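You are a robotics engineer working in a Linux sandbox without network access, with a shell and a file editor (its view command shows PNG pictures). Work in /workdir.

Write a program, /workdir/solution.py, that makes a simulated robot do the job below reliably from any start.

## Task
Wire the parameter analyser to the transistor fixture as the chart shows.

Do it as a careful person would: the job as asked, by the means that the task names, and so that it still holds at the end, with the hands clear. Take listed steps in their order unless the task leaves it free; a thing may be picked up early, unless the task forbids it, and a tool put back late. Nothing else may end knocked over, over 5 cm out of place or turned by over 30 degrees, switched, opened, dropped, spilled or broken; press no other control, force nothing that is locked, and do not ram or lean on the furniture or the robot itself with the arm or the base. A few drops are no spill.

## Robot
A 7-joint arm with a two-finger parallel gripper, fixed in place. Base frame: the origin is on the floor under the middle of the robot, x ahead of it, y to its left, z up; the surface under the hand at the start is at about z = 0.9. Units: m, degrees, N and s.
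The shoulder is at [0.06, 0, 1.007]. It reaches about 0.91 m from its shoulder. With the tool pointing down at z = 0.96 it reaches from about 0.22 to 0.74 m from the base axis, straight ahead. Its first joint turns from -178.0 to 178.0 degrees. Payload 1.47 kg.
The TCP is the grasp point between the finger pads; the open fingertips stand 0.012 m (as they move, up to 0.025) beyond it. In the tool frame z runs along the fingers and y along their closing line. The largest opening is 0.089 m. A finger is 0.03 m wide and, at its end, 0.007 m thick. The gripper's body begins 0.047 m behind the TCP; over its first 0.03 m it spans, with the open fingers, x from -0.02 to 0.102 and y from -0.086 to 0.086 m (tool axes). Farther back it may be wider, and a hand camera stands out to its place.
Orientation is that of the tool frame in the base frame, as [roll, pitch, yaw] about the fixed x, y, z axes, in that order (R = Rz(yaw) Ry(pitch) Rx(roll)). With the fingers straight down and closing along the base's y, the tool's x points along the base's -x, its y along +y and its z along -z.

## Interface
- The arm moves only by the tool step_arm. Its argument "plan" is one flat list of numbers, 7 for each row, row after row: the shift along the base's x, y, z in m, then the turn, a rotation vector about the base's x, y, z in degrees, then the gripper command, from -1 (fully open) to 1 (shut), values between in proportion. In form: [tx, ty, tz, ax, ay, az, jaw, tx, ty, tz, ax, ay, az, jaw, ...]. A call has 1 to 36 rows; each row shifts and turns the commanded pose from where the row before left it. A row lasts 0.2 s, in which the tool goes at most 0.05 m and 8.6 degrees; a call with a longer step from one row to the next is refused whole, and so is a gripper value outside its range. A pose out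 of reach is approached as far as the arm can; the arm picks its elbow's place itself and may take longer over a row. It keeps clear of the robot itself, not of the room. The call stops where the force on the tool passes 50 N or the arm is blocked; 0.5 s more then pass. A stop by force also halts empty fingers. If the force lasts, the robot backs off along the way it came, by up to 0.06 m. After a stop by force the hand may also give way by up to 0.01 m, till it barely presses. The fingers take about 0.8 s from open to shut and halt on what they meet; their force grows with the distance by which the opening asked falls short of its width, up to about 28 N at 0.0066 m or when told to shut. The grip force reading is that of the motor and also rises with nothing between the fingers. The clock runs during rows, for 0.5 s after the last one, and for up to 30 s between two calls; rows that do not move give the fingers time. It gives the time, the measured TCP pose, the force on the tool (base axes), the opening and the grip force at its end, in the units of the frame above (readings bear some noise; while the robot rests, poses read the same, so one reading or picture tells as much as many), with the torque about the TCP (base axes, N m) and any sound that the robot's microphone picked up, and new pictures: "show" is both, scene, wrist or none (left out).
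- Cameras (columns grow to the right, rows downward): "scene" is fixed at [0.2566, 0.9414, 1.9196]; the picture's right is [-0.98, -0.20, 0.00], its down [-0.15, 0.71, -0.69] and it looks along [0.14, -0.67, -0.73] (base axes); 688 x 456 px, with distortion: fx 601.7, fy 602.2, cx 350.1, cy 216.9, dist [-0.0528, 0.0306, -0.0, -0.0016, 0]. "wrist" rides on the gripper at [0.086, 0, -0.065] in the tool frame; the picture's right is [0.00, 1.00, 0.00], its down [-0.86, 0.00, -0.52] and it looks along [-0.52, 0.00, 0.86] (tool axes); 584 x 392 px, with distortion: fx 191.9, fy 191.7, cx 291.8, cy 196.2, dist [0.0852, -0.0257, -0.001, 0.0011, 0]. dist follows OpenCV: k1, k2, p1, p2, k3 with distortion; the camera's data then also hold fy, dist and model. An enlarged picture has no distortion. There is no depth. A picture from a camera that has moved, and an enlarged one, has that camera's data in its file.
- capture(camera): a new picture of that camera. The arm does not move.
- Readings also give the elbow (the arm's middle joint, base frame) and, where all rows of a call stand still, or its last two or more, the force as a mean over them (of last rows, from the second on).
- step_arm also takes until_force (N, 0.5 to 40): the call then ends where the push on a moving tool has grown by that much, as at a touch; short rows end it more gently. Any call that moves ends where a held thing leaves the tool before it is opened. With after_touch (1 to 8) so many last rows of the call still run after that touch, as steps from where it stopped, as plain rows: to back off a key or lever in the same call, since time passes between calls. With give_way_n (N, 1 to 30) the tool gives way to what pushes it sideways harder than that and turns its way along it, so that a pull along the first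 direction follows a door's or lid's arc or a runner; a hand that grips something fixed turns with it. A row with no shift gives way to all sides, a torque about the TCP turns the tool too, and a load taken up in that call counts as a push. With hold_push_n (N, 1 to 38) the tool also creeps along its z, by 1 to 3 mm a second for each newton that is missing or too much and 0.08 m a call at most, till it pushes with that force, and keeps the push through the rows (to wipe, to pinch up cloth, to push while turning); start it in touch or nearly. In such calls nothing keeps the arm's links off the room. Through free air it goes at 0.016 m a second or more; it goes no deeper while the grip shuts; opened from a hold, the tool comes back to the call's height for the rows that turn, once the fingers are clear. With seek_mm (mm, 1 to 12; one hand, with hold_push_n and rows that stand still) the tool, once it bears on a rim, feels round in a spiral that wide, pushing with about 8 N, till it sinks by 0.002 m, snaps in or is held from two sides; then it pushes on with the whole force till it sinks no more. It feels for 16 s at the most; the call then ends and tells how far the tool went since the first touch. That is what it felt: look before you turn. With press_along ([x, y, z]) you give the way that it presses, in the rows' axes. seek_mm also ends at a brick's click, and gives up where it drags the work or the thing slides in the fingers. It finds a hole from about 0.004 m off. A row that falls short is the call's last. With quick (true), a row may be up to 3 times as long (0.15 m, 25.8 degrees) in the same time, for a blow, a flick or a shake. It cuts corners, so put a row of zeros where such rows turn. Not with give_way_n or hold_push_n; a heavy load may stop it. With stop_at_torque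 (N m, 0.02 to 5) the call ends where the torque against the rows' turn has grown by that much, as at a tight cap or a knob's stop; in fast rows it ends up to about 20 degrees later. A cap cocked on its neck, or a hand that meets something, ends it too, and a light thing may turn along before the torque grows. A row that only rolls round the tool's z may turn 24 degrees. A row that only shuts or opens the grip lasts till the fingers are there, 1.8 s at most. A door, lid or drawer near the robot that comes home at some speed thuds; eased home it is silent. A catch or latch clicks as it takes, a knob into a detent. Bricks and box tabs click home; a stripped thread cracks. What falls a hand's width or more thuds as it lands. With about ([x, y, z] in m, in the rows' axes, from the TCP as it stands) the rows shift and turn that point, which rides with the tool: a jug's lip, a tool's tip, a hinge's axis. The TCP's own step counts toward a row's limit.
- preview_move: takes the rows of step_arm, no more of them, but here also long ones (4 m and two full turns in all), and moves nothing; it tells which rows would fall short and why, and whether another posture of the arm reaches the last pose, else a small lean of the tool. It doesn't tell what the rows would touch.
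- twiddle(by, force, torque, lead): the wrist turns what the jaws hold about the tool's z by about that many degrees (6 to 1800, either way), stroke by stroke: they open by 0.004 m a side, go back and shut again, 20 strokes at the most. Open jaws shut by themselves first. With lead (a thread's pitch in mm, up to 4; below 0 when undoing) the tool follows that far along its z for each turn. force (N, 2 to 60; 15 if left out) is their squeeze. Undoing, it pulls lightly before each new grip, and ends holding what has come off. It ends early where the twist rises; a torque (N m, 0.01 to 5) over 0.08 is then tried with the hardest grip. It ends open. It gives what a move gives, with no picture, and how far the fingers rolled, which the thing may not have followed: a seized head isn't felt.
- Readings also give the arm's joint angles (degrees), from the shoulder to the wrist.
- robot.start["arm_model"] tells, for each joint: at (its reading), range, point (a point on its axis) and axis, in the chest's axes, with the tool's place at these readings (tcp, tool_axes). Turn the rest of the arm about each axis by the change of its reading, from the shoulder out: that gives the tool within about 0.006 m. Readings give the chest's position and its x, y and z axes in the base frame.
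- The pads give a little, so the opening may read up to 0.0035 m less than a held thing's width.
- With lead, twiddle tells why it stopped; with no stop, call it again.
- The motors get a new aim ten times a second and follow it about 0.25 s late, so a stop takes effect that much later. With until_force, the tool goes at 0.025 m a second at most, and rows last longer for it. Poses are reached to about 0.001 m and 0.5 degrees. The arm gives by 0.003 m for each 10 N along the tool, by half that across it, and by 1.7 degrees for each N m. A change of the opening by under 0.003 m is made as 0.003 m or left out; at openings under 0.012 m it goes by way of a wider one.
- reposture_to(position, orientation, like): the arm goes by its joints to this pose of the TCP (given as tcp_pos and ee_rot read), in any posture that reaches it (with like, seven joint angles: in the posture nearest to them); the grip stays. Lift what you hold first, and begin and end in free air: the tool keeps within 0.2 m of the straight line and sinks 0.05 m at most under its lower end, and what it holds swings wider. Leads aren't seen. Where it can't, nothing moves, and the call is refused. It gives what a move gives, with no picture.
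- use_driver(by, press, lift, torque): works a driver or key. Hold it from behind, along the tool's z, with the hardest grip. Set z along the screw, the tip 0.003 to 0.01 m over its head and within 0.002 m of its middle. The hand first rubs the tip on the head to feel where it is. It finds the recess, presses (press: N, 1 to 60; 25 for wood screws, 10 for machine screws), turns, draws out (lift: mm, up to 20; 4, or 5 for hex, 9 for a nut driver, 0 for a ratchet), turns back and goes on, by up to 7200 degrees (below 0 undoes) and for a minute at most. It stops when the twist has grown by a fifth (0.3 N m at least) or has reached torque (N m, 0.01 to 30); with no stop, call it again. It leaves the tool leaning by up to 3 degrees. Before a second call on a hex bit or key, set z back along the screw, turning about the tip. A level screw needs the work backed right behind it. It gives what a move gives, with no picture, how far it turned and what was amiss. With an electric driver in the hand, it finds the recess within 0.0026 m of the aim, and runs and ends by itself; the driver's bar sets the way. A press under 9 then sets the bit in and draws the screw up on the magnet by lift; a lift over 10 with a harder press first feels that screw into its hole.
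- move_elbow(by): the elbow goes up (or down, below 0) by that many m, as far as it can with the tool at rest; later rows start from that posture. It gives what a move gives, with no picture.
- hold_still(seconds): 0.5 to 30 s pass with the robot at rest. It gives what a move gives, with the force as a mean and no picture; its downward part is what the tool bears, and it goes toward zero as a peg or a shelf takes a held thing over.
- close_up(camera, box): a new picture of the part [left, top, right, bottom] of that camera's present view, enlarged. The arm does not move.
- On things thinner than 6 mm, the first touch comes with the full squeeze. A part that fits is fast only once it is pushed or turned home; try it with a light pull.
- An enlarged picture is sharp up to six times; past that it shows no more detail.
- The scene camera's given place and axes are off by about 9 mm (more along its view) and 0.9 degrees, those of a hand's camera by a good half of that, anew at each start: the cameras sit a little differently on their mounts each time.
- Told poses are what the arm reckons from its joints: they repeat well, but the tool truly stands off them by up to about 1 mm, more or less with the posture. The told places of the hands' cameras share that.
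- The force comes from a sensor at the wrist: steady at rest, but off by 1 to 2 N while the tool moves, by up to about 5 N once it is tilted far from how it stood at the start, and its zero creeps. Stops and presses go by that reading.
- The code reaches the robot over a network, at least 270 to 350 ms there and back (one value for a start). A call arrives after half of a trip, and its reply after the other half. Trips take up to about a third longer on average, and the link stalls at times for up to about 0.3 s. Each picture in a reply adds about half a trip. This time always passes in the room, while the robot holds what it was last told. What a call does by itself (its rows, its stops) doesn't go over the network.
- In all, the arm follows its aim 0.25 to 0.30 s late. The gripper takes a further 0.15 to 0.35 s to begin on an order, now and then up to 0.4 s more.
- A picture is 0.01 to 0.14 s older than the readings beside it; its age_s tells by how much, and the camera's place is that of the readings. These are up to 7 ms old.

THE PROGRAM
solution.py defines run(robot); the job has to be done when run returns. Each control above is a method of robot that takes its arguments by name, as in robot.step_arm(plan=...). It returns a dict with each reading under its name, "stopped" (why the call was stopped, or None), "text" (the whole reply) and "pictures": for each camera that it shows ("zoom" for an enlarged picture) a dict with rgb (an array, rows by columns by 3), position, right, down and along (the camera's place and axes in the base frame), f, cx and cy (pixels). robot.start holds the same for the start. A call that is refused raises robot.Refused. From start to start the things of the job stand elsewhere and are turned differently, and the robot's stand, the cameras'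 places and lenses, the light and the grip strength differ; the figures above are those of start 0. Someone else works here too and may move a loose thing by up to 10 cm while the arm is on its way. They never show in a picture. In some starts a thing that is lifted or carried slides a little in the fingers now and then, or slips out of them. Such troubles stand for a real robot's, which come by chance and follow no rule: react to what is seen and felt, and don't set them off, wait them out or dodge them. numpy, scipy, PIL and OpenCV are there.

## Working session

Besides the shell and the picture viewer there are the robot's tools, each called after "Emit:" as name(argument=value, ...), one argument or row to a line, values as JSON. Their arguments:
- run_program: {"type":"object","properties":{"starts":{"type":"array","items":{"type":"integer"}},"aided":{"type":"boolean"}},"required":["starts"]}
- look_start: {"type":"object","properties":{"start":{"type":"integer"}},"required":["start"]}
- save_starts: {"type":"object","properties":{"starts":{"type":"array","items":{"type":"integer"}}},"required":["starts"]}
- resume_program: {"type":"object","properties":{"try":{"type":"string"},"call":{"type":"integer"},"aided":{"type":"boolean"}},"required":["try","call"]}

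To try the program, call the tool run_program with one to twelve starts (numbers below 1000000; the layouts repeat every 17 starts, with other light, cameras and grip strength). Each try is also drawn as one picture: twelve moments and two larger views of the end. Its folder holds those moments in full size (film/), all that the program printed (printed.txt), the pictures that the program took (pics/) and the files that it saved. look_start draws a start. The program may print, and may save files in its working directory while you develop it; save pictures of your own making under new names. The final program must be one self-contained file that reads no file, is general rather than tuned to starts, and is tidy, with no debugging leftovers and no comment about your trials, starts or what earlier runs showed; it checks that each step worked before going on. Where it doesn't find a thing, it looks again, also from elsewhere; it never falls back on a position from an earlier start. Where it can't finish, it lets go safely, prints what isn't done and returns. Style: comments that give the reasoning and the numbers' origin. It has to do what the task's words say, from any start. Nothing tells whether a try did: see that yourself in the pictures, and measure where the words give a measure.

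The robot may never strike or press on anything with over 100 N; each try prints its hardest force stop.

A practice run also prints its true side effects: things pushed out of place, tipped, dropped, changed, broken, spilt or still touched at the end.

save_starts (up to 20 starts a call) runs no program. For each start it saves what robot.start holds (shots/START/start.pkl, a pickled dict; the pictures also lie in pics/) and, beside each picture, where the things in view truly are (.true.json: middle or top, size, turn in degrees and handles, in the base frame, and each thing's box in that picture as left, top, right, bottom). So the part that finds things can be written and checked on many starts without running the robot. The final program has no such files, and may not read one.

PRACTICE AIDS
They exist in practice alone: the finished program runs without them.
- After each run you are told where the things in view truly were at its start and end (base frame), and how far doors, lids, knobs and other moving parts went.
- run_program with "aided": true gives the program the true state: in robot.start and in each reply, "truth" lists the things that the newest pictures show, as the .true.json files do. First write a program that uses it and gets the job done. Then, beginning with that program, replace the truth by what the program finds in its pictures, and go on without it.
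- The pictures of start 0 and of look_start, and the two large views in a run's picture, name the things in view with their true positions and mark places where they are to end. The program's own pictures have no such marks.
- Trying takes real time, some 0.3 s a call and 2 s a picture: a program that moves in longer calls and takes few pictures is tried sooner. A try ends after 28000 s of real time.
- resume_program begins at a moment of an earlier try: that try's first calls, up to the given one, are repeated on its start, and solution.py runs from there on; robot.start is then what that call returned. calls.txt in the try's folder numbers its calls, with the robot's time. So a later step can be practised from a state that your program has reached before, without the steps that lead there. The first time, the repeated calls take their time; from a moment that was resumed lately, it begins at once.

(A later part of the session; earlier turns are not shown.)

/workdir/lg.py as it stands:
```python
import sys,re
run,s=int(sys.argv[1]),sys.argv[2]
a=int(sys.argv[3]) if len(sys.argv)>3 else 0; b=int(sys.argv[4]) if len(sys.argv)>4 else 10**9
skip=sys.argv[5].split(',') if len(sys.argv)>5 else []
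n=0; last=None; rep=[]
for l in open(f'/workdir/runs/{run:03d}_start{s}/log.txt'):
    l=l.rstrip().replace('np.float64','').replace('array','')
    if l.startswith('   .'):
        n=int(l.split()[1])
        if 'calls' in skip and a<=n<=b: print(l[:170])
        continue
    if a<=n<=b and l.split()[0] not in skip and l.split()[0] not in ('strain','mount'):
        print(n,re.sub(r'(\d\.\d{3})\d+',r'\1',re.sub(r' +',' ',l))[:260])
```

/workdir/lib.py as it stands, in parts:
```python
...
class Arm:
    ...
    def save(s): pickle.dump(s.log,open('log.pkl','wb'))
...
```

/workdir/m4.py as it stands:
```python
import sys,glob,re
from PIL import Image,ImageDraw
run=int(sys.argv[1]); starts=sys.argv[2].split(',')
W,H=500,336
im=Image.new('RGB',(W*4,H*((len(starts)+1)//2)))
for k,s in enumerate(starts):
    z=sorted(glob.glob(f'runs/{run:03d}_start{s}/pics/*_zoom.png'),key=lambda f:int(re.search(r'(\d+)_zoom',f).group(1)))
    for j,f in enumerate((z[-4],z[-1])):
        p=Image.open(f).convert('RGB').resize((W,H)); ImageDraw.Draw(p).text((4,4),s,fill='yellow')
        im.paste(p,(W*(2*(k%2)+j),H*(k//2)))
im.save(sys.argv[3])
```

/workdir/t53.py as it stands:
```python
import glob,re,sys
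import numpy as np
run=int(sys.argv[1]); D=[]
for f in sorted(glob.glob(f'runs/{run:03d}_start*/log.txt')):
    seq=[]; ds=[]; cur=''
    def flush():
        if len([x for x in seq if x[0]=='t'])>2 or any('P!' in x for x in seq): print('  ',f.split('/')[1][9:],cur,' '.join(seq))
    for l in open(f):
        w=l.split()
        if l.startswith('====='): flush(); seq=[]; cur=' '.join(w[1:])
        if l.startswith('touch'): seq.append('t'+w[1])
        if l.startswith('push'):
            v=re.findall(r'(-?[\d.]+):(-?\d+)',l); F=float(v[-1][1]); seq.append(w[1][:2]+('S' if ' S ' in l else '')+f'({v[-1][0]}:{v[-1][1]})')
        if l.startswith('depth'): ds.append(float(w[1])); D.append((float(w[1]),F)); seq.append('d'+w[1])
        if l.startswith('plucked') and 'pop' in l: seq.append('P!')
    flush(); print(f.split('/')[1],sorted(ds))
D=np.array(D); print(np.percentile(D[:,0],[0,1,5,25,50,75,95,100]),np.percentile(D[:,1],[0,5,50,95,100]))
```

```bash
cd /workdir; python3 t53.py 58; for s in 180 197 214 181 167 187; do echo == $s; grep -n -B3 -A3 "50 N\|passed 50\|force on the tool" runs/058_start$s/log.txt | cut -c1-230 | head -12; done
```

```text
058_start163 [14.1, 14.1, 14.2, 14.2, 14.2, 14.3, 14.3, 14.4, 14.4, 14.4, 14.5, 14.5, 14.6, 14.7]
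   167  tanalyser tanalyser tanalyser
058_start167 [13.7, 13.9, 13.9, 14.0, 14.1, 14.2, 14.3, 14.3, 14.3, 14.4, 14.4, 14.8, 15.0, 15.1]
   168 orange fixture 0 t-0.2 seS(10.1:20) d12.4 P! t1.6 seS(9.9:10) d14.2
058_start168 [12.4, 13.9, 14.1, 14.1, 14.2, 14.2, 14.2, 14.2, 14.5, 14.6, 14.7, 15.1, 15.7, 17.7]
058_start169 [14.0, 14.2, 14.2, 14.3, 14.3, 14.4, 14.4, 14.4, 14.4, 14.5, 14.6, 14.6, 14.7, 17.5]
   170 white analyser 6 t-0.2 se(12.9:23) d13.2 P! t2.3 se(13.0:24) d13.0 P! t2.2 seS(13.1:11) d14.4
058_start170 [13.0, 13.2, 13.3, 13.8, 14.1, 14.2, 14.2, 14.2, 14.2, 14.2, 14.4, 14.4, 14.4, 14.6, 14.7, 14.8]
058_start180 [13.9, 13.9, 14.1, 14.1, 14.1, 14.1, 14.1, 14.2, 14.2, 14.2, 14.2, 14.3, 14.3, 16.4]
058_start181 [13.8, 14.2, 14.3, 14.3, 14.3, 14.4, 14.5, 14.5, 14.6, 14.6, 14.7, 14.7, 14.8, 14.9]
058_start184 [14.1, 14.2, 14.2, 14.3, 14.3, 14.3, 14.4, 14.4, 14.4, 14.5, 14.5, 14.7, 14.7, 14.9]
   187 orange fixture 0 t-0.5 st(12.4:29) t1.9 se(12.8:21) d10.7 P! t-0.4 se(14.3:13) d14.1
   187 green analyser 3 t-0.7 st(12.2:19) t2.5 seS(12.7:14) d12.8 P! t2.1 stS(12.4:22) t1.5 se(13.7:17) d13.5
058_start187 [10.7, 12.8, 13.5, 13.9, 14.0, 14.1, 14.2, 14.2, 14.3, 14.3, 14.4, 14.4, 14.4, 14.4, 14.4, 16.4]
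   197 orange analyser 1 t-0.6 stS(12.2:21) t1.8 st(12.4:19) t1.6 se(14.3:9) d14.4
058_start197 [13.6, 14.2, 14.2, 14.2, 14.3, 14.3, 14.3, 14.3, 14.4, 14.4, 14.4, 14.4, 14.7, 14.9]
058_start198 [13.9, 14.1, 14.1, 14.2, 14.3, 14.3, 14.3, 14.4, 14.4, 14.4, 14.5, 14.7, 14.7, 14.7]
   214 red fixture 2 t-0.9 se(12.9:18) d12.8 P! t3.2 seS(14.5:18) d14.3
058_start214 [12.8, 13.8, 13.8, 14.0, 14.1, 14.2, 14.2, 14.3, 14.3, 14.3, 14.4, 14.4, 14.4, 14.4, 14.6]
[10.7   12.688 13.66  14.2   14.3   14.4   14.9   17.7  ] [ 8.  9. 14. 21. 26.]
== 180
57-   . 42 repo 72.6 [0.38, 0.0022, 1.2593] F [-0.7, 0.2, 0.0] w 0.012 q [17, -46, -7, 117, -11, 78, 10]  
58-   . 43 step 74.9 [0.5122, 0.0043, 1.0356] F [-0.7, 0.1, 0.1] w 0.012 q [16, -26, -14, 141, -13, 34, 11]  
59-   . 44 step 79.2 [0.5416, 0.0044, 0.9553] F [-0.8, 0.1, 0.4] w 0.012 q [17, -13, -17, 144, -11, 18, 10]  
60:   . 45 step 84.6 [0.5553, 0.0044, 0.9627] F [-1.4, 0.1, 0.5] w 0.012 q [18, -10, -18, 140, -8, 22, 6] stopped in row 23: the force on the tool passed its limit at stops so far: 1, the hardest at 50 N 
61-nudged -1.0 [-1.4  0.1  0.5] [-0.0228 -0.0001 -0.0133]
62:   . 46 step 86.8 [0.5123, 0.0036, 1.036] F [-0.7, 0.1, 0.0] w 0.012 q [15, -26, -14, 141, -12, 34, 9]  stops so far: 1, the hardest at 50 N 
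63:   . 47 repo 89.0 [0.3797, 0.0026, 1.2595] F [-0.5, -0.1, 0.1] w 0.012 q [0, -45, 0, 117, 0, 77, 0]  stops so far: 1, the hardest at 50 N 
64:   . 48 step 90.1 [0.3806, 0.0017, 1.259] F [-0.6, 0.1, 0.0] w 0.012 q [0, -45, 0, 117, 0, 77, 0]  stops so far: 1, the hardest at 50 N 
65-   . 49 capture wrist
66:   . 50 step 93.1 [0.5489, 0.1262, 1.1493] F [-0.7, 0.0, 0.0] w 0.012 q [-1, -17, 16, 116, -3, 50, 16]  stops so far: 1, the hardest at 50 N 
67-   . 51 close_up wrist
68-measured analyser [ 0.6272  0.1274  0.9708  1.0838 -0.0041] 0.9506847858428955
== 197
57-   . 42 repo 71.0 [0.3809, 0.0068, 1.2598] F [-0.6, 0.2, -0.2] w 0.0116 q [18, -46, -7, 116, -11, 78, 10]  
58-   . 43 step 73.3 [0.513, 0.0049, 1.0373] F [-0.3, 0.4, 0.2] w 0.0116 q [17, -26, -15, 141, -13, 34, 10]  
59-   . 44 step 77.5 [0.5425, 0.006, 0.9569] F [-0.2, 0.3, -0.1] w 0.0116 q [17, -13, -17, 144, -12, 17, 9]  
60:   . 45 step 84.2 [0.5631, 0.0071, 0.9692] F [-2.9, 0.5, 0.9] w 0.0116 q [19, -10, -18, 138, -8, 22, 7] stopped in row 30: the force on the tool passed its limit at stops so far: 1, the hardest at 50 N 
61-nudged -1.0 [-2.9  0.5  0.9] [-0.017   0.0012 -0.0078]
62:   . 46 step 86.4 [0.5141, 0.0045, 1.0365] F [-0.3, 0.2, -0.4] w 0.0116 q [16, -25, -14, 141, -12, 34, 10]  stops so far: 1, the hardest at 50 N 
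63:   . 47 repo 88.3 [0.3798, 0.0065, 1.26] F [-0.1, 0.2, -0.5] w 0.0116 q [0, -45, 0, 116, 0, 77, 0]  stops so far: 1, the hardest at 50 N 
64:   . 48 step 89.3 [0.3804, 0.0052, 1.2604] F [-0.1, 0.3, -0.2] w 0.0116 q [1, -45, 0, 116, 0, 77, 0]  stops so far: 1, the hardest at 50 N 
65-   . 49 capture wrist
66:   . 50 step 92.9 [0.5527, 0.1229, 1.1524] F [-0.1, 0.3, -0.2] w 0.0116 q [0, -17, 14, 115, -3, 50, 15]  stops so far: 1, the hardest at 50 N 
67-   . 51 close_up wrist
68-measured analyser [ 0.6333  0.1263  0.9709  3.1131 -0.0007] 0.9710541367530823
== 214
57-   . 42 repo 71.6 [0.3807, 0.0033, 1.2599] F [0.1, 0.1, -0.8] w 0.0125 q [17, -46, -7, 116, -11, 78, 10]  
58-   . 43 step 73.9 [0.5135, 0.0047, 1.0354] F [0.3, 0.0, -0.6] w 0.0125 q [16, -25, -15, 141, -13, 34, 10]  
59-   . 44 step 78.2 [0.5428, 0.0053, 0.9551] F [-0.1, 0.0, -0.4] w 0.0125 q [17, -12, -17, 144, -11, 18, 9]  
60:   . 45 step 84.9 [0.5623, 0.005, 0.9642] F [0.2, 0.2, -0.5] w 0.0125 q [19, -9, -18, 138, -7, 22, 5] stopped in row 30: the force on the tool passed its limit at stops so far: 1, the hardest at 50 N 
61-nudged -1.0 [ 0.2  0.2 -0.5] [-0.0173 -0.0002 -0.0119]
62:   . 46 step 87.2 [0.5131, 0.0048, 1.0367] F [0.1, 0.0, -0.7] w 0.0125 q [15, -26, -14, 141, -12, 34, 10]  stops so far: 1, the hardest at 50 N 
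63:   . 47 repo 89.1 [0.3804, 0.0033, 1.2601] F [-0.1, 0.0, -0.6] w 0.0125 q [0, -45, 0, 117, 0, 77, 0]  stops so far: 1, the hardest at 50 N 
64:   . 48 step 90.2 [0.3797, 0.0036, 1.2589] F [0.1, -0.1, -0.7] w 0.0125 q [0, -45, 0, 117, 0, 77, 0]  stops so far: 1, the hardest at 50 N 
65-   . 49 capture wrist
66:   . 50 step 93.1 [0.5534, 0.1238, 1.149] F [-0.2, 0.0, -0.9] w 0.0125 q [0, -16, 15, 115, -3, 50, 16]  stops so far: 1, the hardest at 50 N 
67-   . 51 close_up wrist
68-measured analyser [ 0.6326  0.1257  0.9705  3.1802 -0.0016] 0.9772323369979858
== 181
57-   . 42 repo 76.5 [0.3803, 0.0031, 1.2607] F [0.1, -0.2, -0.1] w 0.012 q [17, -46, -7, 116, -10, 78, 10]  
58-   . 43 step 78.9 [0.5603, 0.0539, 1.0375] F [0.2, 0.0, 0.1] w 0.012 q [17, -15, -9, 132, -11, 33, 15]  
59-   . 44 step 83.2 [0.5901, 0.0539, 0.9578] F [0.0, -0.1, 0.1] w 0.012 q [16, -3, -10, 134, -10, 19, 15]  
60:   . 45 step 88.4 [0.6011, 0.0544, 0.9644] F [0.1, -0.1, 0.1] w 0.012 q [16, -1, -10, 130, -9, 22, 14] stopped in row 22: the force on the tool changed by as much  
61-nudged -1.0 [ 0.1 -0.1  0.1] [-0.0253 -0.0003 -0.0133]
62-   . 46 step 90.5 [0.5603, 0.0542, 1.038] F [0.0, -0.1, 0.1] w 0.012 q [16, -15, -9, 133, -11, 32, 15]  
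63-   . 47 repo 92.4 [0.3799, 0.0026, 1.2613] F [0.1, 0.1, -0.1] w 0.012 q [0, -45, 0, 117, 0, 77, 0]  
--
96-others []
97-take [ 0.3303 -0.3042  0.9017] az -91 tilt 50 roll 0 open 0.022 crowding 0.0
98-   . 71 step 134.4 [0.3315, -0.2857, 0.9498] F [-0.1, -0.7, 0.0] w 0.022 q [10, -30, -34, 154, -79, 63, 116]  
99:   . 72 step 137.1 [0.3323, -0.2856, 0.928] F [-0.5, 0.0, 1.0] w 0.022 q [10, -27, -36, 155, -81, 60, 120] stopped in row 9: the force on the tool changed by as much a 
== 167
57-   . 42 repo 71.8 [0.3799, -0.0065, 1.2597] F [-0.5, 0.0, -0.4] w 0.0116 q [16, -46, -8, 116, -11, 78, 9]  
58-   . 43 step 74.3 [0.5644, 0.0552, 1.0367] F [-0.3, 0.2, 0.5] w 0.0116 q [17, -14, -9, 131, -11, 33, 15]  
59-   . 44 step 78.5 [0.5934, 0.0541, 0.9566] F [-0.2, 0.0, 0.2] w 0.0116 q [16, -2, -10, 133, -10, 18, 15]  
60:   . 45 step 84.9 [0.6092, 0.0533, 0.9639] F [-0.3, 0.2, 0.4] w 0.0116 q [16, 0, -10, 128, -7, 23, 11] stopped in row 28: the force on the tool changed by as much  
61-nudged -1.0 [-0.3  0.2  0.4] [-0.0204 -0.0016 -0.0127]
62-   . 46 step 86.9 [0.5637, 0.0553, 1.0358] F [-0.4, 0.1, 0.0] w 0.0116 q [16, -14, -8, 132, -11, 32, 15]  
63-   . 47 repo 89.0 [0.3798, -0.0062, 1.26] F [-0.3, 0.0, -0.2] w 0.0116 q [0, -45, 0, 117, 0, 77, 0]  
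--
79-   . 59 repo 106.8 [0.3801, -0.0094, 1.2594] F [-0.2, 0.0, -0.2] w 0.0116 q [17, -46, -9, 116, -10, 78, 4]  
80-   . 60 step 109.2 [0.5788, 0.046, 1.0377] F [-0.3, -0.1, 0.5] w 0.0116 q [19, -12, -13, 129, -7, 32, 7]  
81-   . 61 step 113.5 [0.6082, 0.0452, 0.9562] F [-0.3, 0.2, -0.2] w 0.0116 q [19, 0, -14, 131, -2, 18, 3]  
82:   . 62 step 118.2 [0.6179, 0.0457, 0.9618] F [-0.4, -0.1, -0.2] w 0.0116 q [19, 1, -14, 127, 0, 22, 2] stopped in row 20: the force on the tool passed its limit at stops so far: 1, the hardest at 50 N 
== 187
57-   . 42 repo 68.1 [0.3798, -0.0031, 1.2602] F [0.2, 0.7, 0.0] w 0.0125 q [17, -46, -7, 116, -11, 78, 9]  
58-   . 43 step 71.8 [0.5139, 0.2552, 1.0374] F [0.2, 0.7, 0.1] w 0.0125 q [14, -9, 19, 124, -20, 40, 46]  
59-   . 44 step 76.0 [0.5433, 0.2547, 0.9562] F [0.2, 1.1, 0.0] w 0.0125 q [11, 1, 19, 126, -32, 29, 56]  
60:   . 45 step 83.3 [0.5648, 0.259, 0.9677] F [0.4, 1.0, 0.0] w 0.0125 q [11, 4, 19, 120, -29, 33, 52] stopped in row 32: the force on the tool passed its limit at stops so far: 1, the hardest at 50 N 
61-nudged 1.0 [0.4 1.  0. ] [-0.015   0.0031 -0.0087]
62:   . 46 step 86.3 [0.5132, 0.2563, 1.0356] F [0.4, 0.8, 0.0] w 0.0125 q [14, -9, 19, 125, -20, 40, 46]  stops so far: 1, the hardest at 50 N 
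63:   . 47 repo 88.2 [0.3801, -0.003, 1.2596] F [0.4, 1.2, -0.1] w 0.0125 q [0, -45, 0, 117, 0, 77, 0]  stops so far: 1, the hardest at 50 N 
64:   . 48 step 89.3 [0.3801, -0.0031, 1.26] F [0.3, 0.9, 0.1] w 0.0125 q [0, -45, 0, 117, 0, 77, 0]  stops so far: 1, the hardest at 50 N 
65-   . 49 capture wrist
66:   . 50 step 93.0 [0.5542, 0.1385, 1.1519] F [0.3, 1.1, -0.1] w 0.0125 q [-2, -15, 18, 113, -5, 51, 20]  stops so far: 1, the hardest at 50 N 
67-   . 51 close_up wrist
68-measured analyser [ 0.6336  0.1361  0.9707 -3.7872 -0.0021] 0.9612851142883301
```

```bash
cd /workdir; for f in runs/0[345]*/log.txt; do grep -o "the hardest at [0-9]* N" $f | tail -1; done | sort | uniq -c; cat > sk.py <<'E'
import sys,re
run,s,key=int(sys.argv[1]),sys.argv[2],sys.argv[3]
on=False;n=0
for l in open(f'runs/{run:03d}_start{s}/log.txt'):
    l=l.rstrip()
    if l.startswith('   .'):
        n=int(l.split()[1])
        if on and 'heard' in l: print('      ',n,re.search('heard[^ ]* *[a-z]*',l).group(0))
        continue
    if l.startswith('====='): on=key in l
    if on and l.split()[0] not in ('rough','close','others','strain','stands'): print(n,re.sub(r'(\d\.\d{3})\d+',r'\1',re.sub(' +',' ',l))[:300])
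E
python3 sk.py 58 180 "yellow analyser" | tail -22; echo; python3 sk.py 58 197 "yellow analyser" | tail -14; echo; python3 sk.py 58 170 "orange fixture" | tail -12; echo; python3 sk.py 58 187 "green analyser" | tail -24;
```

```text
     10 the hardest at 50 N
617 swung [-3.5 -0.3 9.2] 11.4 [-4.244 2.554 9.126] [ 0.281 0.959 -0. ]
618 swung [-4.5 -1.3 9.1] 11.4 [-4.708 2.416 9.126] [ 0.281 0.959 -0. ]
630 TROUBLE the plug did not go into the analyser: its pin did not enter
631 ===== yellow analyser 4
639 relocate to [0.338 0.240 0.899] swing -14.999 failures 1
639 take [0.359 0.291 0.899] az 120 tilt 50 roll 0 open 0.022 crowding 0.0
641 landed 1.1
643 width 0.012
650 ===== yellow analyser 4
658 take [0.329 0.239 0.899] az 97 tilt 50 roll 0 open 0.022 crowding 0.0
660 landed 1.3
662 width 0.012
663 flattened 2.7 [-0.2 -0.4 1.4]
664 tip [14.682 0. 46.752] way 0
676 touch -0.7
699 push stuck -0.9:3(1) 1.5:4(2) S 5.8:0(2) 6.0:4(3) 6.1:6(3) 6.2:9(3) 6.7:11(3) 6.9:13(2) R 7.7:12(1) 7.9:14(1) 7.8:18(2) 8.1:20(2) 9.8:21(2) 9.8:23(2) 10.2:26(3)
705 plucked [-0.1 0. -0.3]
709 touch 0.5
       728 heard: snap
730 push seated 0.7:1(1) 1.6:4(1) S 7.7:6(1) 7.9:9(1) 8.3:10(1) 8.6:13(2) 8.9:15(2) R 10.0:15(2) 10.4:16(2) 10.5:19(1) 11.9:20(2) 12.1:23(2) 14.5:23(2)
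731 pressed 0.1 [2.9 0.8 1.1]
732 depth 16.4

392 relocate to [ 0.539 -0.408 0.900] swing -6.499 failures 0
392 take [ 0.600 -0.392 0.900] az -68 tilt 15 roll 0 open 0.022 crowding 0.0
394 landed 0.3
396 width 0.013
403 ===== yellow analyser 4
411 take [0.491 0.219 0.900] az 111 tilt 50 roll 0 open 0.03 crowding 0.0
413 landed -0.3
415 width 0.013
415 tip [13.927 -0. 50.801] way 0
427 touch 1.7
       449 heard: snap
451 push seated 1.4:2(1) 1.6:6(3) S 5.8:1(1) 5.6:3(0) 5.6:5(1) 8.3:5(1) 8.6:8(1) 8.8:10(1) 9.2:13(2) 9.5:14(2) R 10.6:13(2) 10.5:16(1) 10.6:19(2) 10.9:21(2) 12.0:22(2) 13.3:23(1)
452 pressed 0.2 [-0.6 0.6 0.9]
453 depth 13.6

555 ===== orange fixture 0
563 take [ 0.499 -0.447 0.900] az -85 tilt 50 roll 0 open 0.022 crowding 0.0
565 landed 0.1
567 width 0.013
567 tip [13.209 0. 50.129] way 0
579 touch 0.3
       598 heard: snap
600 push seated 2.5:2(3) 3.4:4(3) 4.3:6(2) 4.9:8(1) 7.8:6(1) 8.2:11(3) 8.9:13(2) 9.2:15(1) R 10.0:15(3) 10.1:16(1) 10.2:20(3) 11.8:21(2) 12.2:22(1) 13.1:26(1)
601 pressed 0.2 [0.8 2.1 0.9]
602 depth 13.3

674 take [0.354 0.393 0.900] az 80 tilt 50 roll 0 open 0.022 crowding 0.0
676 landed 0.2
678 width 0.013
678 tip [12.696 -0. 50.066] way 0
690 touch -0.7
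708 push stuck 4.7:0(1) 5.8:3(0) 7.8:4(1) 8.6:6(2) 9.1:8(1) 9.9:10(1) 10.8:12(1) 11.4:15(2) R 12.1:14(2) 12.2:16(1) 12.2:19(1)
714 plucked [ 0.2 0.5 -1.4]
718 touch 2.5
       735 heard: snap
737 push seated 1.2:2(1) 1.1:5(2) S 8.3:-0(2) 8.4:2(1) 8.6:6(2) 9.4:8(3) 10.3:9(1) 11.1:11(1) 11.6:13(2) 12.2:15(1) R 12.7:14(1)
738 pressed -0.2 [2.6 2.9 2.1]
739 depth 12.8
       745 heard: pop
745 plucked snappop [ 0.5 0.6 -1.5]
749 touch 2.1
752 swept stopped in row 4: the force on the tool changed by as much as was asked; the commanded pose now lies on the row's line, as far along as the tool got
774 push stuck 0.2:2(0) 0.3:4(1) S 7.6:-1(1) 7.9:2(2) 8.0:5(4) 9.2:7(2) 9.6:8(2) 10.6:10(1) 11.0:12(1) 11.1:15(3) R 11.8:14(1) 11.9:16(2) 12.2:20(2) 12.4:22(1)
780 plucked [ 0.7 0.6 -1.1]
784 touch 1.5
787 swept stopped in row 13: the force on the tool changed by as much as was asked; the commanded pose now lies on the row's line, as far along as the tool got
       803 heard: snap
805 push seated 4.2:0(1) 6.4:2(1) 7.5:3(1) 8.4:5(1) 9.4:8(2) 10.0:9(1) 10.8:12(1) 11.9:12(2) 12.0:16(1) R 12.4:16(3) 13.7:17(2)
806 pressed -0.2 [3.2 1.8 1.1]
807 depth 13.5
```

```bash
cd /workdir; python3 sk.py 58 168 "blue analyser" | tail -22; python3 sm.py 58 | grep "^168\|^180"; python3 m4.py 58 180,197,170,187,169,163 v/end58.png
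```

```text
720 ===== blue analyser 2
728 take [0.415 0.327 0.9 ] az 98 tilt 50 roll 0 open 0.022 crowding 0.0
730 landed 0.5
732 width 0.012
732 tip [12.355 0. 51.085] way 0
744 touch 0.6
       764 heard: snap
766 push seated -1.7:2(2) 1.0:3(1) 1.2:6(2) S 5.8:5(11) 5.8:8(6) 5.8:11(5) 6.0:13(3) 6.5:15(3) R 8.2:12(3) 8.2:16(2) 8.3:17(2) 10.1:20(2) 10.2:22(2) 10.9:23(2)
767 pressed 0.0 [4. 1.4 0.9]
768 depth 13.9
168 : | yelA4@53 reloc,72 reloc,91 |.. | whiF4@228 j its pin did not enter,291 reloc,310 nohold,324 reloc,343 nohold,357 reloc,377 nohold,391 reloc,410 nohold,424 reloc,443 nohold,457 reloc,476 reloc cord |.. | oraF0@596 POP@649 |.... | blaF6@864 m j its pin did not enter,941 Mf(0.662,-0.246,-3) reloc,964 m m m its pin did not enter,1036 reloc,1055 |.. INSPECT | whiF4@1220 reloc,1240 nohold,1254 reloc,1273 cord,1303 m m m its pin did not enter,1373 reloc,1394 reloc,1415 m m m its pin did not enter,1489 reloc,1508 nohold,1522 reloc,1542 
180 : Ma(0.627,0.127,1) Ma(0.638,0.123,6) |. | bluF3@79 Mf(0.634,-0.208,10) Mf(0.634,-0.209,10) the fixture did not tip | slide@150 Mf(0.655,-0.210,13) Mf(0.655,-0.210,13),184 Mf(0.682,-0.202,16) Mf(0.683,-0.203,16),221 Mf(0.596,-0.197,14),254 Mf(0.626,-0.197,14) |... | yelA4@421 reloc,441 reloc,460 j its pin did not enter,522 Ma(0.633,0.122,4) reloc,545 m m j its pin did not enter,631 reloc,650 s |.... | oraA1@905 reloc,928 reloc cord nohold,947 reloc cord,971 |.... INSPECT 
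```

View /workdir/v/end58.png

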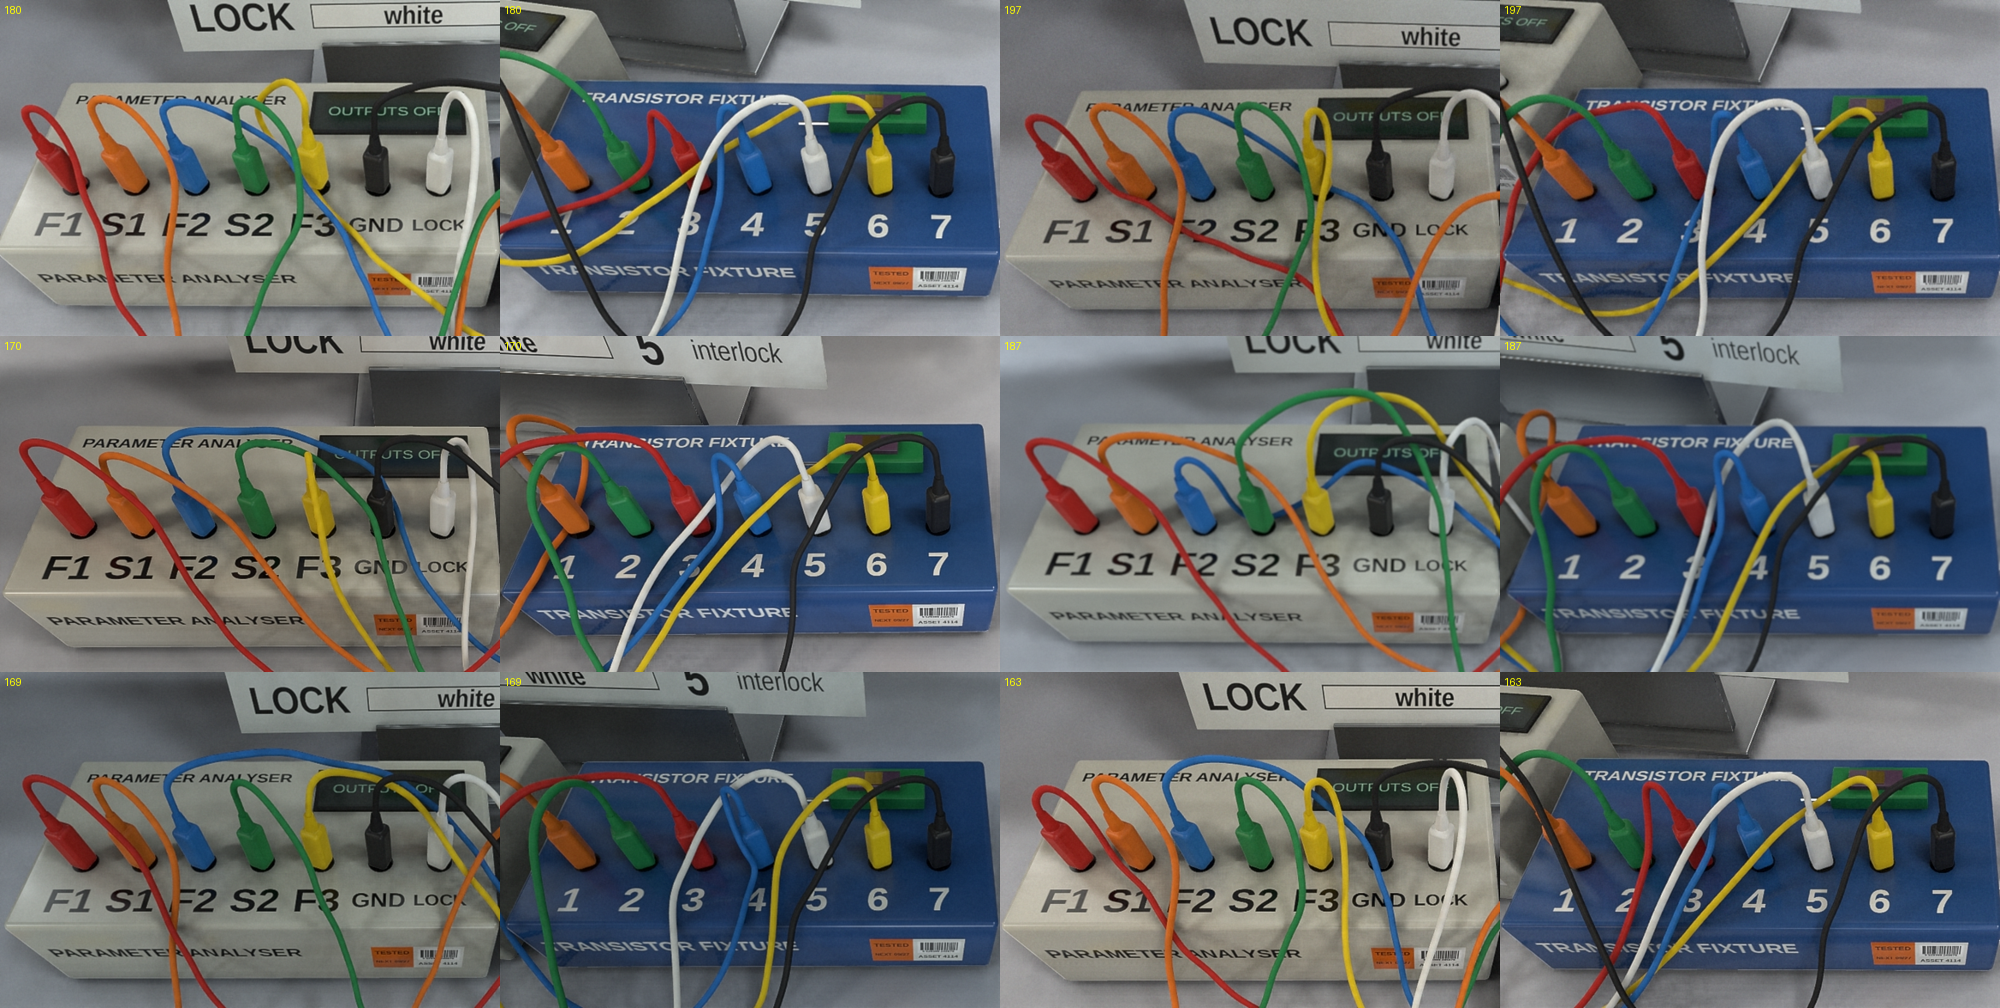

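```bash
cd /workdir; cat > m5.py <<'E'
import sys,glob,re,json,numpy as np
from PIL import Image,ImageDraw
def picmap(run,s):
    d=f'runs/{run:03d}_start{s}'
    files=sorted([f for f in glob.glob(d+'/pics/*.png')],key=lambda f:int(re.search(r'/(\d+)_[a-z]+.png',f).group(1)))
    calls=[int(l.split()[1]) for l in open(d+'/log.txt') if l.startswith('   .') and ('capture' in l or 'close_up' in l or '[pic]' in l)]
    files=files[-len(calls):]
    return dict(zip(calls,files))
if __name__=='__main__':
    items=[a.split(':') for a in sys.argv[2:]]
    W,H=400,400
    im=Image.new('RGB',(W*4,H*((len(items)+3)//4)))
    for k,(run,s,c) in enumerate(items):
        m=picmap(int(run),s); f=m[int(c)]
        p=Image.open(f).convert('RGB').crop((242,140,342,240)).resize((W,H),Image.BICUBIC); ImageDraw.Draw(p).text((4,4),f'{s} {c}',fill='yellow')
        im.paste(p,(W*(k%4),H*(k//4)))
    im.save(sys.argv[1])
E
python3 m5.py v/seat58.png 58:180:709 58:180:732 58:197:427 58:197:453 58:170:579 58:170:602 58:187:784 58:187:807 58:168:744 58:168:768 58:187:718 58:187:739; python3 lg.py 58 180 724 736 calls | cut -c1-150;  python3 lg.py 58 168 760 770 calls | cut -c1-150
```

```text
   . 724 step 1449.0 [0.6087, 0.0912, 1.0066] F [-2.0, 0.8, 16.2] w 0.0128 q [17, -3, -4, 127, -45, 25, -114]  stops so far: 1, the hardest at 50 N
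   . 725 step 1450.2 [0.6087, 0.0914, 1.0065] F [-1.5, 0.0, 19.1] w 0.0128 q [17, -3, -4, 127, -46, 26, -114]  stops so far: 1, the hardest at 50 N
   . 726 step 1451.3 [0.6086, 0.0918, 1.0051] F [-1.8, -0.1, 20.2] w 0.0132 q [17, -3, -4, 127, -45, 26, -115]  stops so far: 1, the hardest at 50 N
   . 727 step 1452.5 [0.6088, 0.0922, 1.0049] F [-2.7, -0.4, 22.6] w 0.0132 q [17, -3, -4, 127, -45, 26, -115]  stops so far: 1, the hardest at 50 N
   . 728 step 1453.6 [0.6087, 0.0921, 1.0025] F [-1.9, 0.1, 23.1] w 0.0128 q [17, -3, -4, 127, -45, 25, -114]  heard: snap stops so far: 1, the hardes
   . 729 step 1454.7 [0.6079, 0.0917, 1.0021] F [3.4, 1.3, 12.2] w 0.0128 q [16, -3, -4, 128, -47, 24, -113]  stops so far: 1, the hardest at 50 N
   . 730 step 1455.9 [0.608, 0.0916, 1.0023] F [4.7, 1.3, 6.7] w 0.0128 q [16, -3, -4, 128, -46, 24, -113]  stops so far: 1, the hardest at 50 N
730 push seated 0.7:1(1) 1.6:4(1) S 7.7:6(1) 7.9:9(1) 8.3:10(1) 8.6:13(2) 8.9:15(2) R 10.0:15(2) 10.4:16(2) 10.5:19(1) 11.9:20(2) 12.1:23(2) 14.5:23(2
   . 731 step 1458.2 [0.6082, 0.0916, 1.0022] F [2.9, 0.8, 1.1] w 0.0128 q [16, -3, -4, 128, -47, 24, -113] stopped in row 7: the force on the tool ch
731 pressed 0.1 [2.9 0.8 1.1]
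   . 732 capture wrist
732 depth 16.4
   . 733 step 1460.4 [0.6062, 0.0908, 1.0015] F [-0.5, -0.1, 0.2] w 0.024 q [17, -3, -4, 128, -44, 25, -115]  stops so far: 1, the hardest at 50 N
   . 734 step 1463.4 [0.5386, 0.1094, 1.1758] F [-0.2, -0.1, -0.1] w 0.024 q [23, -19, -1, 116, -29, 55, -130]  stops so far: 1, the hardest at 50 N
734 ===== yellow fixture 5
   . 735 repo 1467.1 [0.3808, 0.0019, 1.2595] F [-0.1, 0.0, 0.2] w 0.024 q [0, -45, 0, 117, 0, 77, 0]  stops so far: 1, the hardest at 50 N
   . 736 step 1468.7 [0.3801, 0.0015, 1.2582] F [-0.3, -0.1, 0.3] w 0.012 q [0, -45, 0, 117, 0, 77, 0]  stops so far: 1, the hardest at 50 N
   . 760 step 1556.7 [0.6526, 0.1271, 1.01] F [1.0, -1.4, 16.1] w 0.0128 q [5, 6, 11, 114, -46, 34, -109]
   . 761 step 1557.7 [0.6524, 0.1271, 1.0099] F [1.6, -1.3, 17.7] w 0.0128 q [5, 6, 11, 114, -47, 33, -108]
   . 762 step 1558.9 [0.6529, 0.1273, 1.0081] F [-1.3, -1.1, 20.3] w 0.0128 q [5, 6, 11, 114, -46, 34, -109]
   . 763 step 1560.0 [0.6527, 0.1272, 1.008] F [-1.1, -1.3, 22.5] w 0.0128 q [5, 6, 11, 114, -47, 33, -108]
   . 764 step 1561.1 [0.6531, 0.127, 1.0073] F [-1.6, -0.6, 23.6] w 0.0132 q [5, 6, 11, 114, -47, 33, -108]  heard: snap
   . 765 step 1562.2 [0.6527, 0.1262, 1.0072] F [4.7, 1.4, 12.5] w 0.0132 q [5, 6, 11, 115, -47, 31, -109]
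   . 766 step 1563.2 [0.653, 0.1262, 1.0074] F [3.1, 0.8, 7.8] w 0.0128 q [5, 6, 11, 115, -46, 32, -109]
766 push seated -1.7:2(2) 1.0:3(1) 1.2:6(2) S 5.8:5(11) 5.8:8(6) 5.8:11(5) 6.0:13(3) 6.5:15(3) R 8.2:12(3) 8.2:16(2) 8.3:17(2) 10.1:20(2) 10.2:22(2) 1
   . 767 step 1565.5 [0.6529, 0.1264, 1.0074] F [4.0, 1.4, 0.9] w 0.0132 q [5, 6, 11, 115, -46, 32, -109] stopped in row 7: the force on the tool chan
767 pressed 0.0 [4. 1.4 0.9]
   . 768 capture wrist
768 depth 13.9
   . 769 step 1567.5 [0.6504, 0.1256, 1.0065] F [0.3, 0.8, 0.6] w 0.024 q [5, 6, 11, 115, -44, 33, -111]
   . 770 step 1569.5 [0.5843, 0.1494, 1.1807] F [0.6, 0.6, 0.4] w 0.024 q [9, -8, 14, 104, -29, 57, -125]
770 ===== blue fixture 3
```

View /workdir/v/seat58.png

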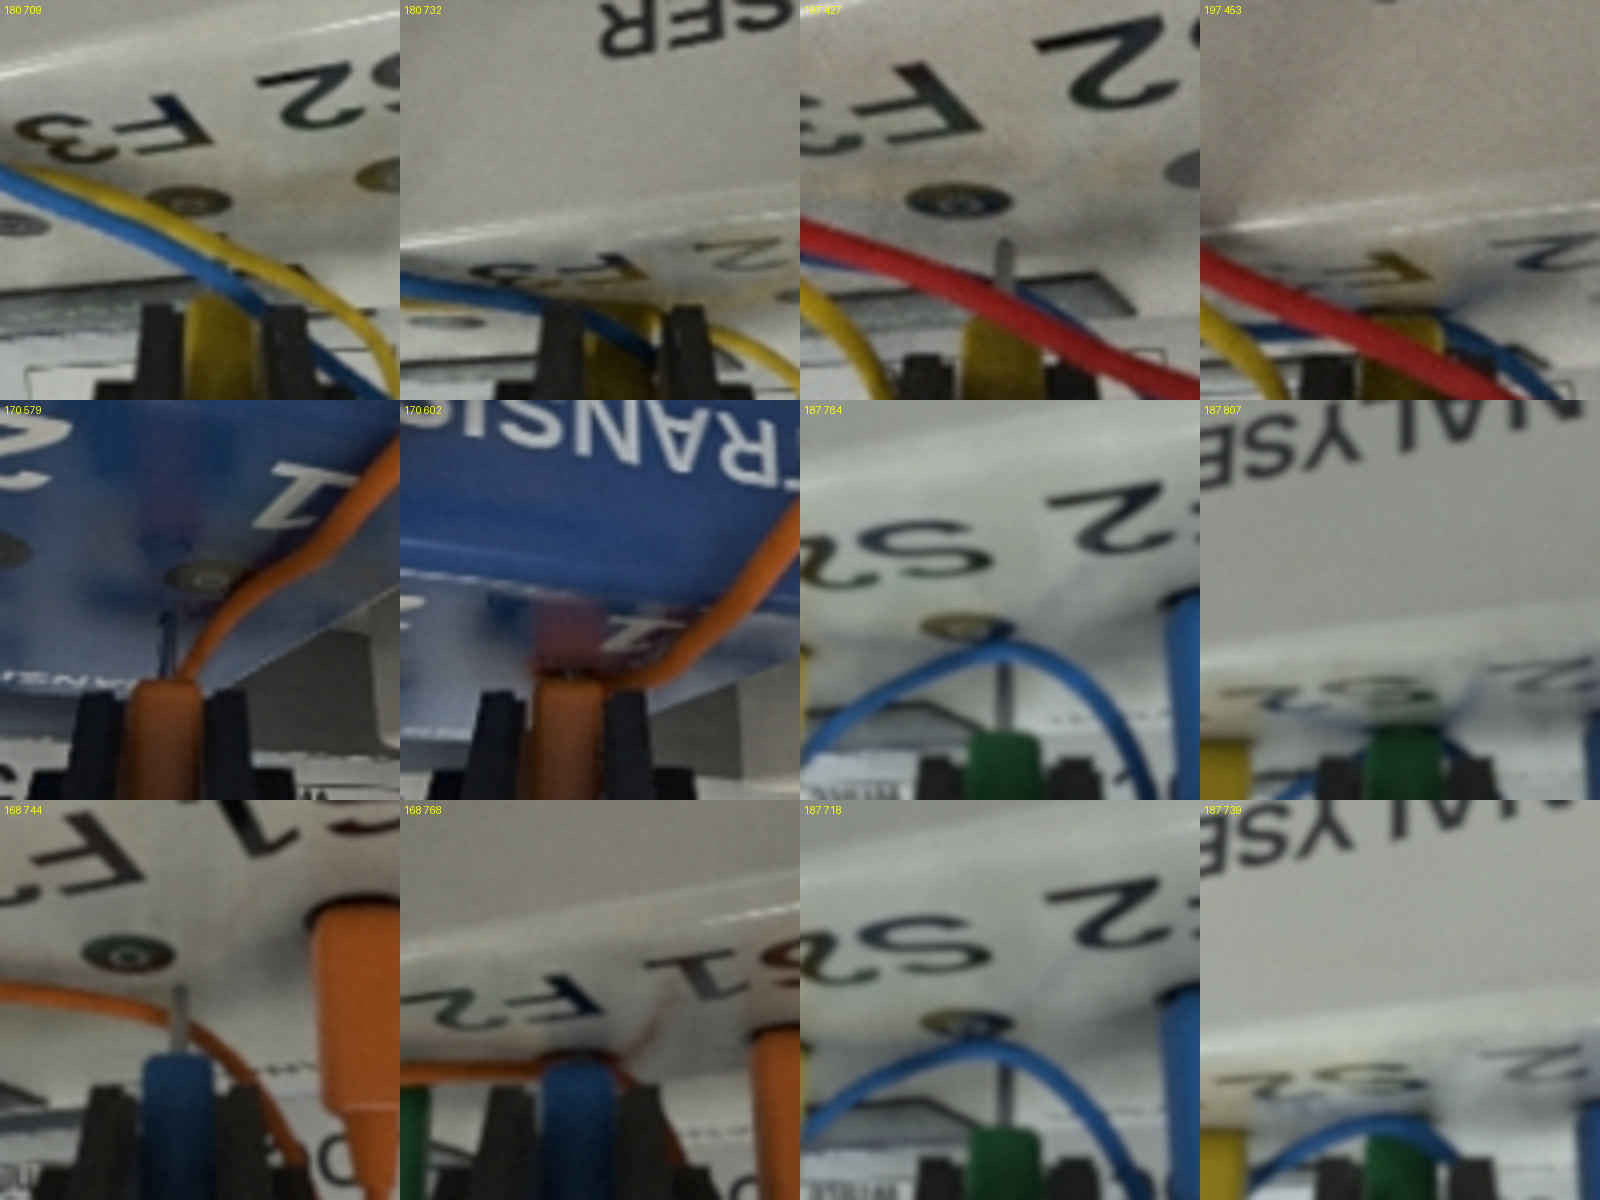

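```bash
cd /workdir; python3 sk.py 58 168 "white fixture" | grep -v swung | cut -c1-170; python3 sk.py 58 168 "black fixture" | grep -v swung | cut -c1-170
```

```text
228 ===== white fixture 4
236 take [ 0.527 -0.450 0.9 ] az -97 tilt 50 roll 0 open 0.022 crowding 0.0
238 landed 0.6
240 width 0.012
240 tip [12.228 0. 51.118] way 0
252 touch -0.3
269 push jammed 0.4:3(0) 0.6:5(1) S 2.7:5(2) 3.3:7(3) 3.1:9(3) 3.2:13(2) 3.1:15(2) R 4.2:13(3) 4.1:16(3)
290 TROUBLE the plug did not go into the fixture: its pin did not enter
291 ===== white fixture 4
299 relocate to [ 0.455 -0.374 0.9 ] swing 19.499 failures 1
299 take [ 0.530 -0.447 0.9 ] az -125 tilt 30 roll 0 open 0.022 crowding 0.0
301 landed 0.6
303 width 0.017
310 ===== white fixture 4
318 take [ 0.455 -0.378 0.9 ] az -121 tilt 50 roll 0 open 0.022 crowding 0.0
320 landed 0.9
322 width 0.018
322 TROUBLE the fingers did not get hold of the lead
324 ===== white fixture 4
332 relocate to [ 0.521 -0.343 0.9 ] swing 16.500 failures 1
332 take [ 0.455 -0.378 0.9 ] az 58 tilt 50 roll 0 open 0.022 crowding 0.0
334 landed 0.5
336 width 0.018
343 ===== white fixture 4
351 take [ 0.520 -0.349 0.9 ] az -105 tilt 50 roll 0 open 0.022 crowding 8.9
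353 landed 0.4
355 width 0.018
355 TROUBLE the fingers did not get hold of the lead
357 ===== white fixture 4
365 relocate to [ 0.466 -0.323 0.9 ] swing 0.0 failures 1
366 take [ 0.52 -0.349 0.9 ] az 75 tilt 30 roll 0 open 0.022 crowding 19.7
368 landed 4.2
370 width 0.018
377 ===== white fixture 4
385 take [ 0.465 -0.324 0.9 ] az -108 tilt 50 roll 0 open 0.022 crowding 0.0
387 landed 0.5
389 width 0.018
389 TROUBLE the fingers did not get hold of the lead
391 ===== white fixture 4
399 relocate to [ 0.440 -0.376 0.9 ] swing 2.000 failures 1
399 take [ 0.466 -0.324 0.9 ] az 72 tilt 50 roll 0 open 0.022 crowding 0.0
401 landed 1.1
403 width 0.018
410 ===== white fixture 4
418 take [ 0.439 -0.379 0.9 ] az -116 tilt 50 roll 0 open 0.022 crowding 0.0
420 landed 0.5
422 width 0.018
422 TROUBLE the fingers did not get hold of the lead
424 ===== white fixture 4
432 relocate to [ 0.464 -0.269 0.9 ] swing 10.500 failures 1
432 take [ 0.439 -0.379 0.9 ] az 64 tilt 50 roll 0 open 0.022 crowding 0.0
434 landed 1.0
436 width 0.017
443 ===== white fixture 4
451 take [ 0.464 -0.273 0.9 ] az -105 tilt 50 roll 0 open 0.022 crowding 0.0
453 landed 0.5
455 width 0.018
455 TROUBLE the fingers did not get hold of the lead
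457 ===== white fixture 4
465 relocate to [ 0.466 -0.332 0.9 ] swing 0.0 failures 1
465 take [ 0.464 -0.273 0.9 ] az 75 tilt 50 roll 0 open 0.022 crowding 0.0
467 landed 0.9
469 width 0.018
476 ===== white fixture 4
484 relocate to [ 0.521 -0.341 0.9 ] swing 3.500 failures 2
489 cord grasp [ 0.450 -0.249 0.9 ] -51.794 46
489 take [ 0.450 -0.249 0.9 ] az -52 tilt 0 roll 0 open 0.013 crowding 0.0
491 landed 1.3
493 width 0.002
1220 ===== white fixture 4
1228 relocate to [ 0.421 -0.328 0.9 ] swing 29.500 failures 1
1228 take [ 0.475 -0.338 0.9 ] az -135 tilt 50 roll 0 open 0.022 crowding 0.0
1230 landed 0.3
1232 width 0.013
1240 ===== white fixture 4
1248 take [ 0.420 -0.329 0.9 ] az -122 tilt 50 roll 0 open 0.022 crowding 0.0
1250 landed 0.6
1252 width 0.017
1252 TROUBLE the fingers did not get hold of the lead
1254 ===== white fixture 4
1262 relocate to [ 0.377 -0.368 0.9 ] swing 17.999 failures 1
1262 take [ 0.420 -0.329 0.9 ] az 56 tilt 50 roll 0 open 0.022 crowding 0.0
1264 landed 1.1
1266 width 0.017
1273 ===== white fixture 4
1292 cord grasp [ 0.403 -0.299 0.9 ] -76.991 52
1292 take [ 0.403 -0.299 0.9 ] az -77 tilt 0 roll 0 open 0.013 crowding 0.0
1294 landed 1.1
1296 width 0.002
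1303 ===== white fixture 4
1311 take [ 0.429 -0.100 0.9 ] az -133 tilt 50 roll 0 open 0.022 crowding 0.0
1313 landed 0.4
1315 width 0.013
1316 flattened 4.3 [-0.7 5.8 12.7]
1317 tip [13.274 0. 51.985] way 0
1328 touch -3.6
1339 push missed -2.8:3(1) -2.8:7(3) S 0.8:1(1)
1350 push missed -2.6:2(1) -2.5:7(4) S -2.5:5(3)
1361 push missed -0.1:2(2) 0.8:4(2) S 0.4:1(0)
1372 TROUBLE the plug did not go into the fixture: its pin did not enter
1373 ===== white fixture 4
1381 relocate to [ 0.380 -0.131 0.9 ] swing 39.499 failures 1
1382 take [ 0.430 -0.105 0.9 ] az -135 tilt 50 roll 0 open 0.026 crowding 0.0
1384 landed 0.5
1386 width 0.018
1394 ===== white fixture 4
1402 relocate to [ 0.411 -0.171 0.9 ] swing -39.500 failures 0
1403 take [ 0.376 -0.126 0.9 ] az -36 tilt 30 roll 0 open 0.022 crowding 0.0
1405 landed 1.0
1407 width 0.013
1415 ===== white fixture 4
1423 take [ 0.405 -0.170 0.9 ] az -43 tilt 50 roll 0 open 0.022 crowding 0.0
1425 landed 0.5
1427 width 0.013
1428 flattened 1.9 [0. 2.4 2.9]
1429 tip [ 9.813 0. 51.39 ] way 0
1442 touch -1.1
1453 push missed -2.9:3(2) -2.8:7(4) S 0.7:1(1)
1464 push missed -2.7:3(1) -2.4:6(2) S -2.4:5(3)
1475 push missed -0.2:2(2) 0.9:6(2) S 0.9:3(3)
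1488 TROUBLE the plug did not go into the fixture: its pin did not enter
1489 ===== white fixture 4
1497 relocate to [ 0.468 -0.180 0.9 ] swing -11.999 failures 1
1497 take [ 0.415 -0.164 0.9 ] az -64 tilt 50 roll 0 open 0.022 crowding 0.0
1499 landed 0.7
1501 width 0.013
1508 ===== white fixture 4
1516 take [ 0.465 -0.192 0.9 ] az -41 tilt 50 roll 0 open 0.022 crowding 0.0
1518 landed 0.4
1520 width 0.017
1520 TROUBLE the fingers did not get hold of the lead
1522 ===== white fixture 4
1530 relocate to [ 0.500 -0.236 0.9 ] swing -34.999 failures 1
1530 take [ 0.464 -0.192 0.9 ] az 139 tilt 30 roll 0 open 0.022 crowding 0.0
1532 landed 1.5
1534 width 0.017
1542 ===== white fixture 4
1550 take [ 0.498 -0.239 0.9 ] az -59 tilt 50 roll 0 open 0.022 crowding 0.0
1552 landed 0.6
1554 width 0.013
1555 flattened 1.7 [-5.8 5.2 12.7]
1556 tip [ 9.935 0. 52.179] way 0
1569 touch -3.4
864 ===== black fixture 6
872 take [ 0.408 -0.455 0.9 ] az -99 tilt 50 roll 0 open 0.022 crowding 0.0
874 landed 0.4
876 width 0.012
876 tip [11.910 -0. 50.441 ] way 0
888 touch 0.1
899 push missed -2.6:3(1) -2.7:6(1) S 1.9:0(2)
919 push jammed -1.8:3(3) 1.1:3(2) 1.6:5(1) S 2.7:0(3) 2.9:4(2) 2.8:6(1) 2.8:9(1) 2.9:12(2) 3.0:15(2) R 4.7:13(7) 4.7:15(3) 5.0:16(1)
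940 TROUBLE the plug did not go into the fixture: its pin did not enter
941 ===== black fixture 6
946 measured fixture [ 0.662 -0.246 0.955 -3.461 -0.000] 0.946
953 relocate to [ 0.471 -0.429 0.9 ] swing 23.500 failures 1
953 take [ 0.405 -0.458 0.9 ] az -129 tilt 50 roll 0 open 0.022 crowding 0.0
955 landed 0.5
957 width 0.013
964 ===== black fixture 6
972 take [ 0.470 -0.435 0.9 ] az -106 tilt 50 roll 0 open 0.022 crowding 0.0
974 landed 0.6
976 width 0.013
977 flattened 0.8 [-3.5 4.7 12.6]
978 tip [ 9.799 0. 52.935] way 0
990 touch -0.7
1001 push missed -2.3:2(0) -1.7:6(2) S 1.9:1(1)
1012 push missed -2.7:3(1) -2.6:6(2) S 1.7:1(1)
1023 push missed -2.5:3(1) -2.6:6(0) S 1.4:1(2)
1035 TROUBLE the plug did not go into the fixture: its pin did not enter
1036 ===== black fixture 6
1044 relocate to [ 0.425 -0.403 0.9 ] swing 5.000 failures 1
1044 take [ 0.469 -0.441 0.9 ] az -111 tilt 50 roll 0 open 0.022 crowding 0.0
1046 landed 0.4
1048 width 0.013
1055 ===== black fixture 6
1063 take [ 0.425 -0.408 0.9 ] az -115 tilt 50 roll 0 open 0.022 crowding 0.0
1065 landed 0.5
1067 width 0.013
1068 flattened 1.4 [-3.1 4.7 13.8]
1069 tip [11.055 0. 52.740] way 0
1081 touch -0.3
       1097 heard: snap
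1099 push seated -0.4:1(0) 0.9:4(1) S 5.8:1(1) 5.9:4(3) 6.0:6(2) 6.2:8(3) 6.6:10(3) 7.0:12(1) 7.3:14(1) R 10.8:10(0)
1100 pressed 0.9 [0.1 0. 1. ]
1101 depth 15.1
```

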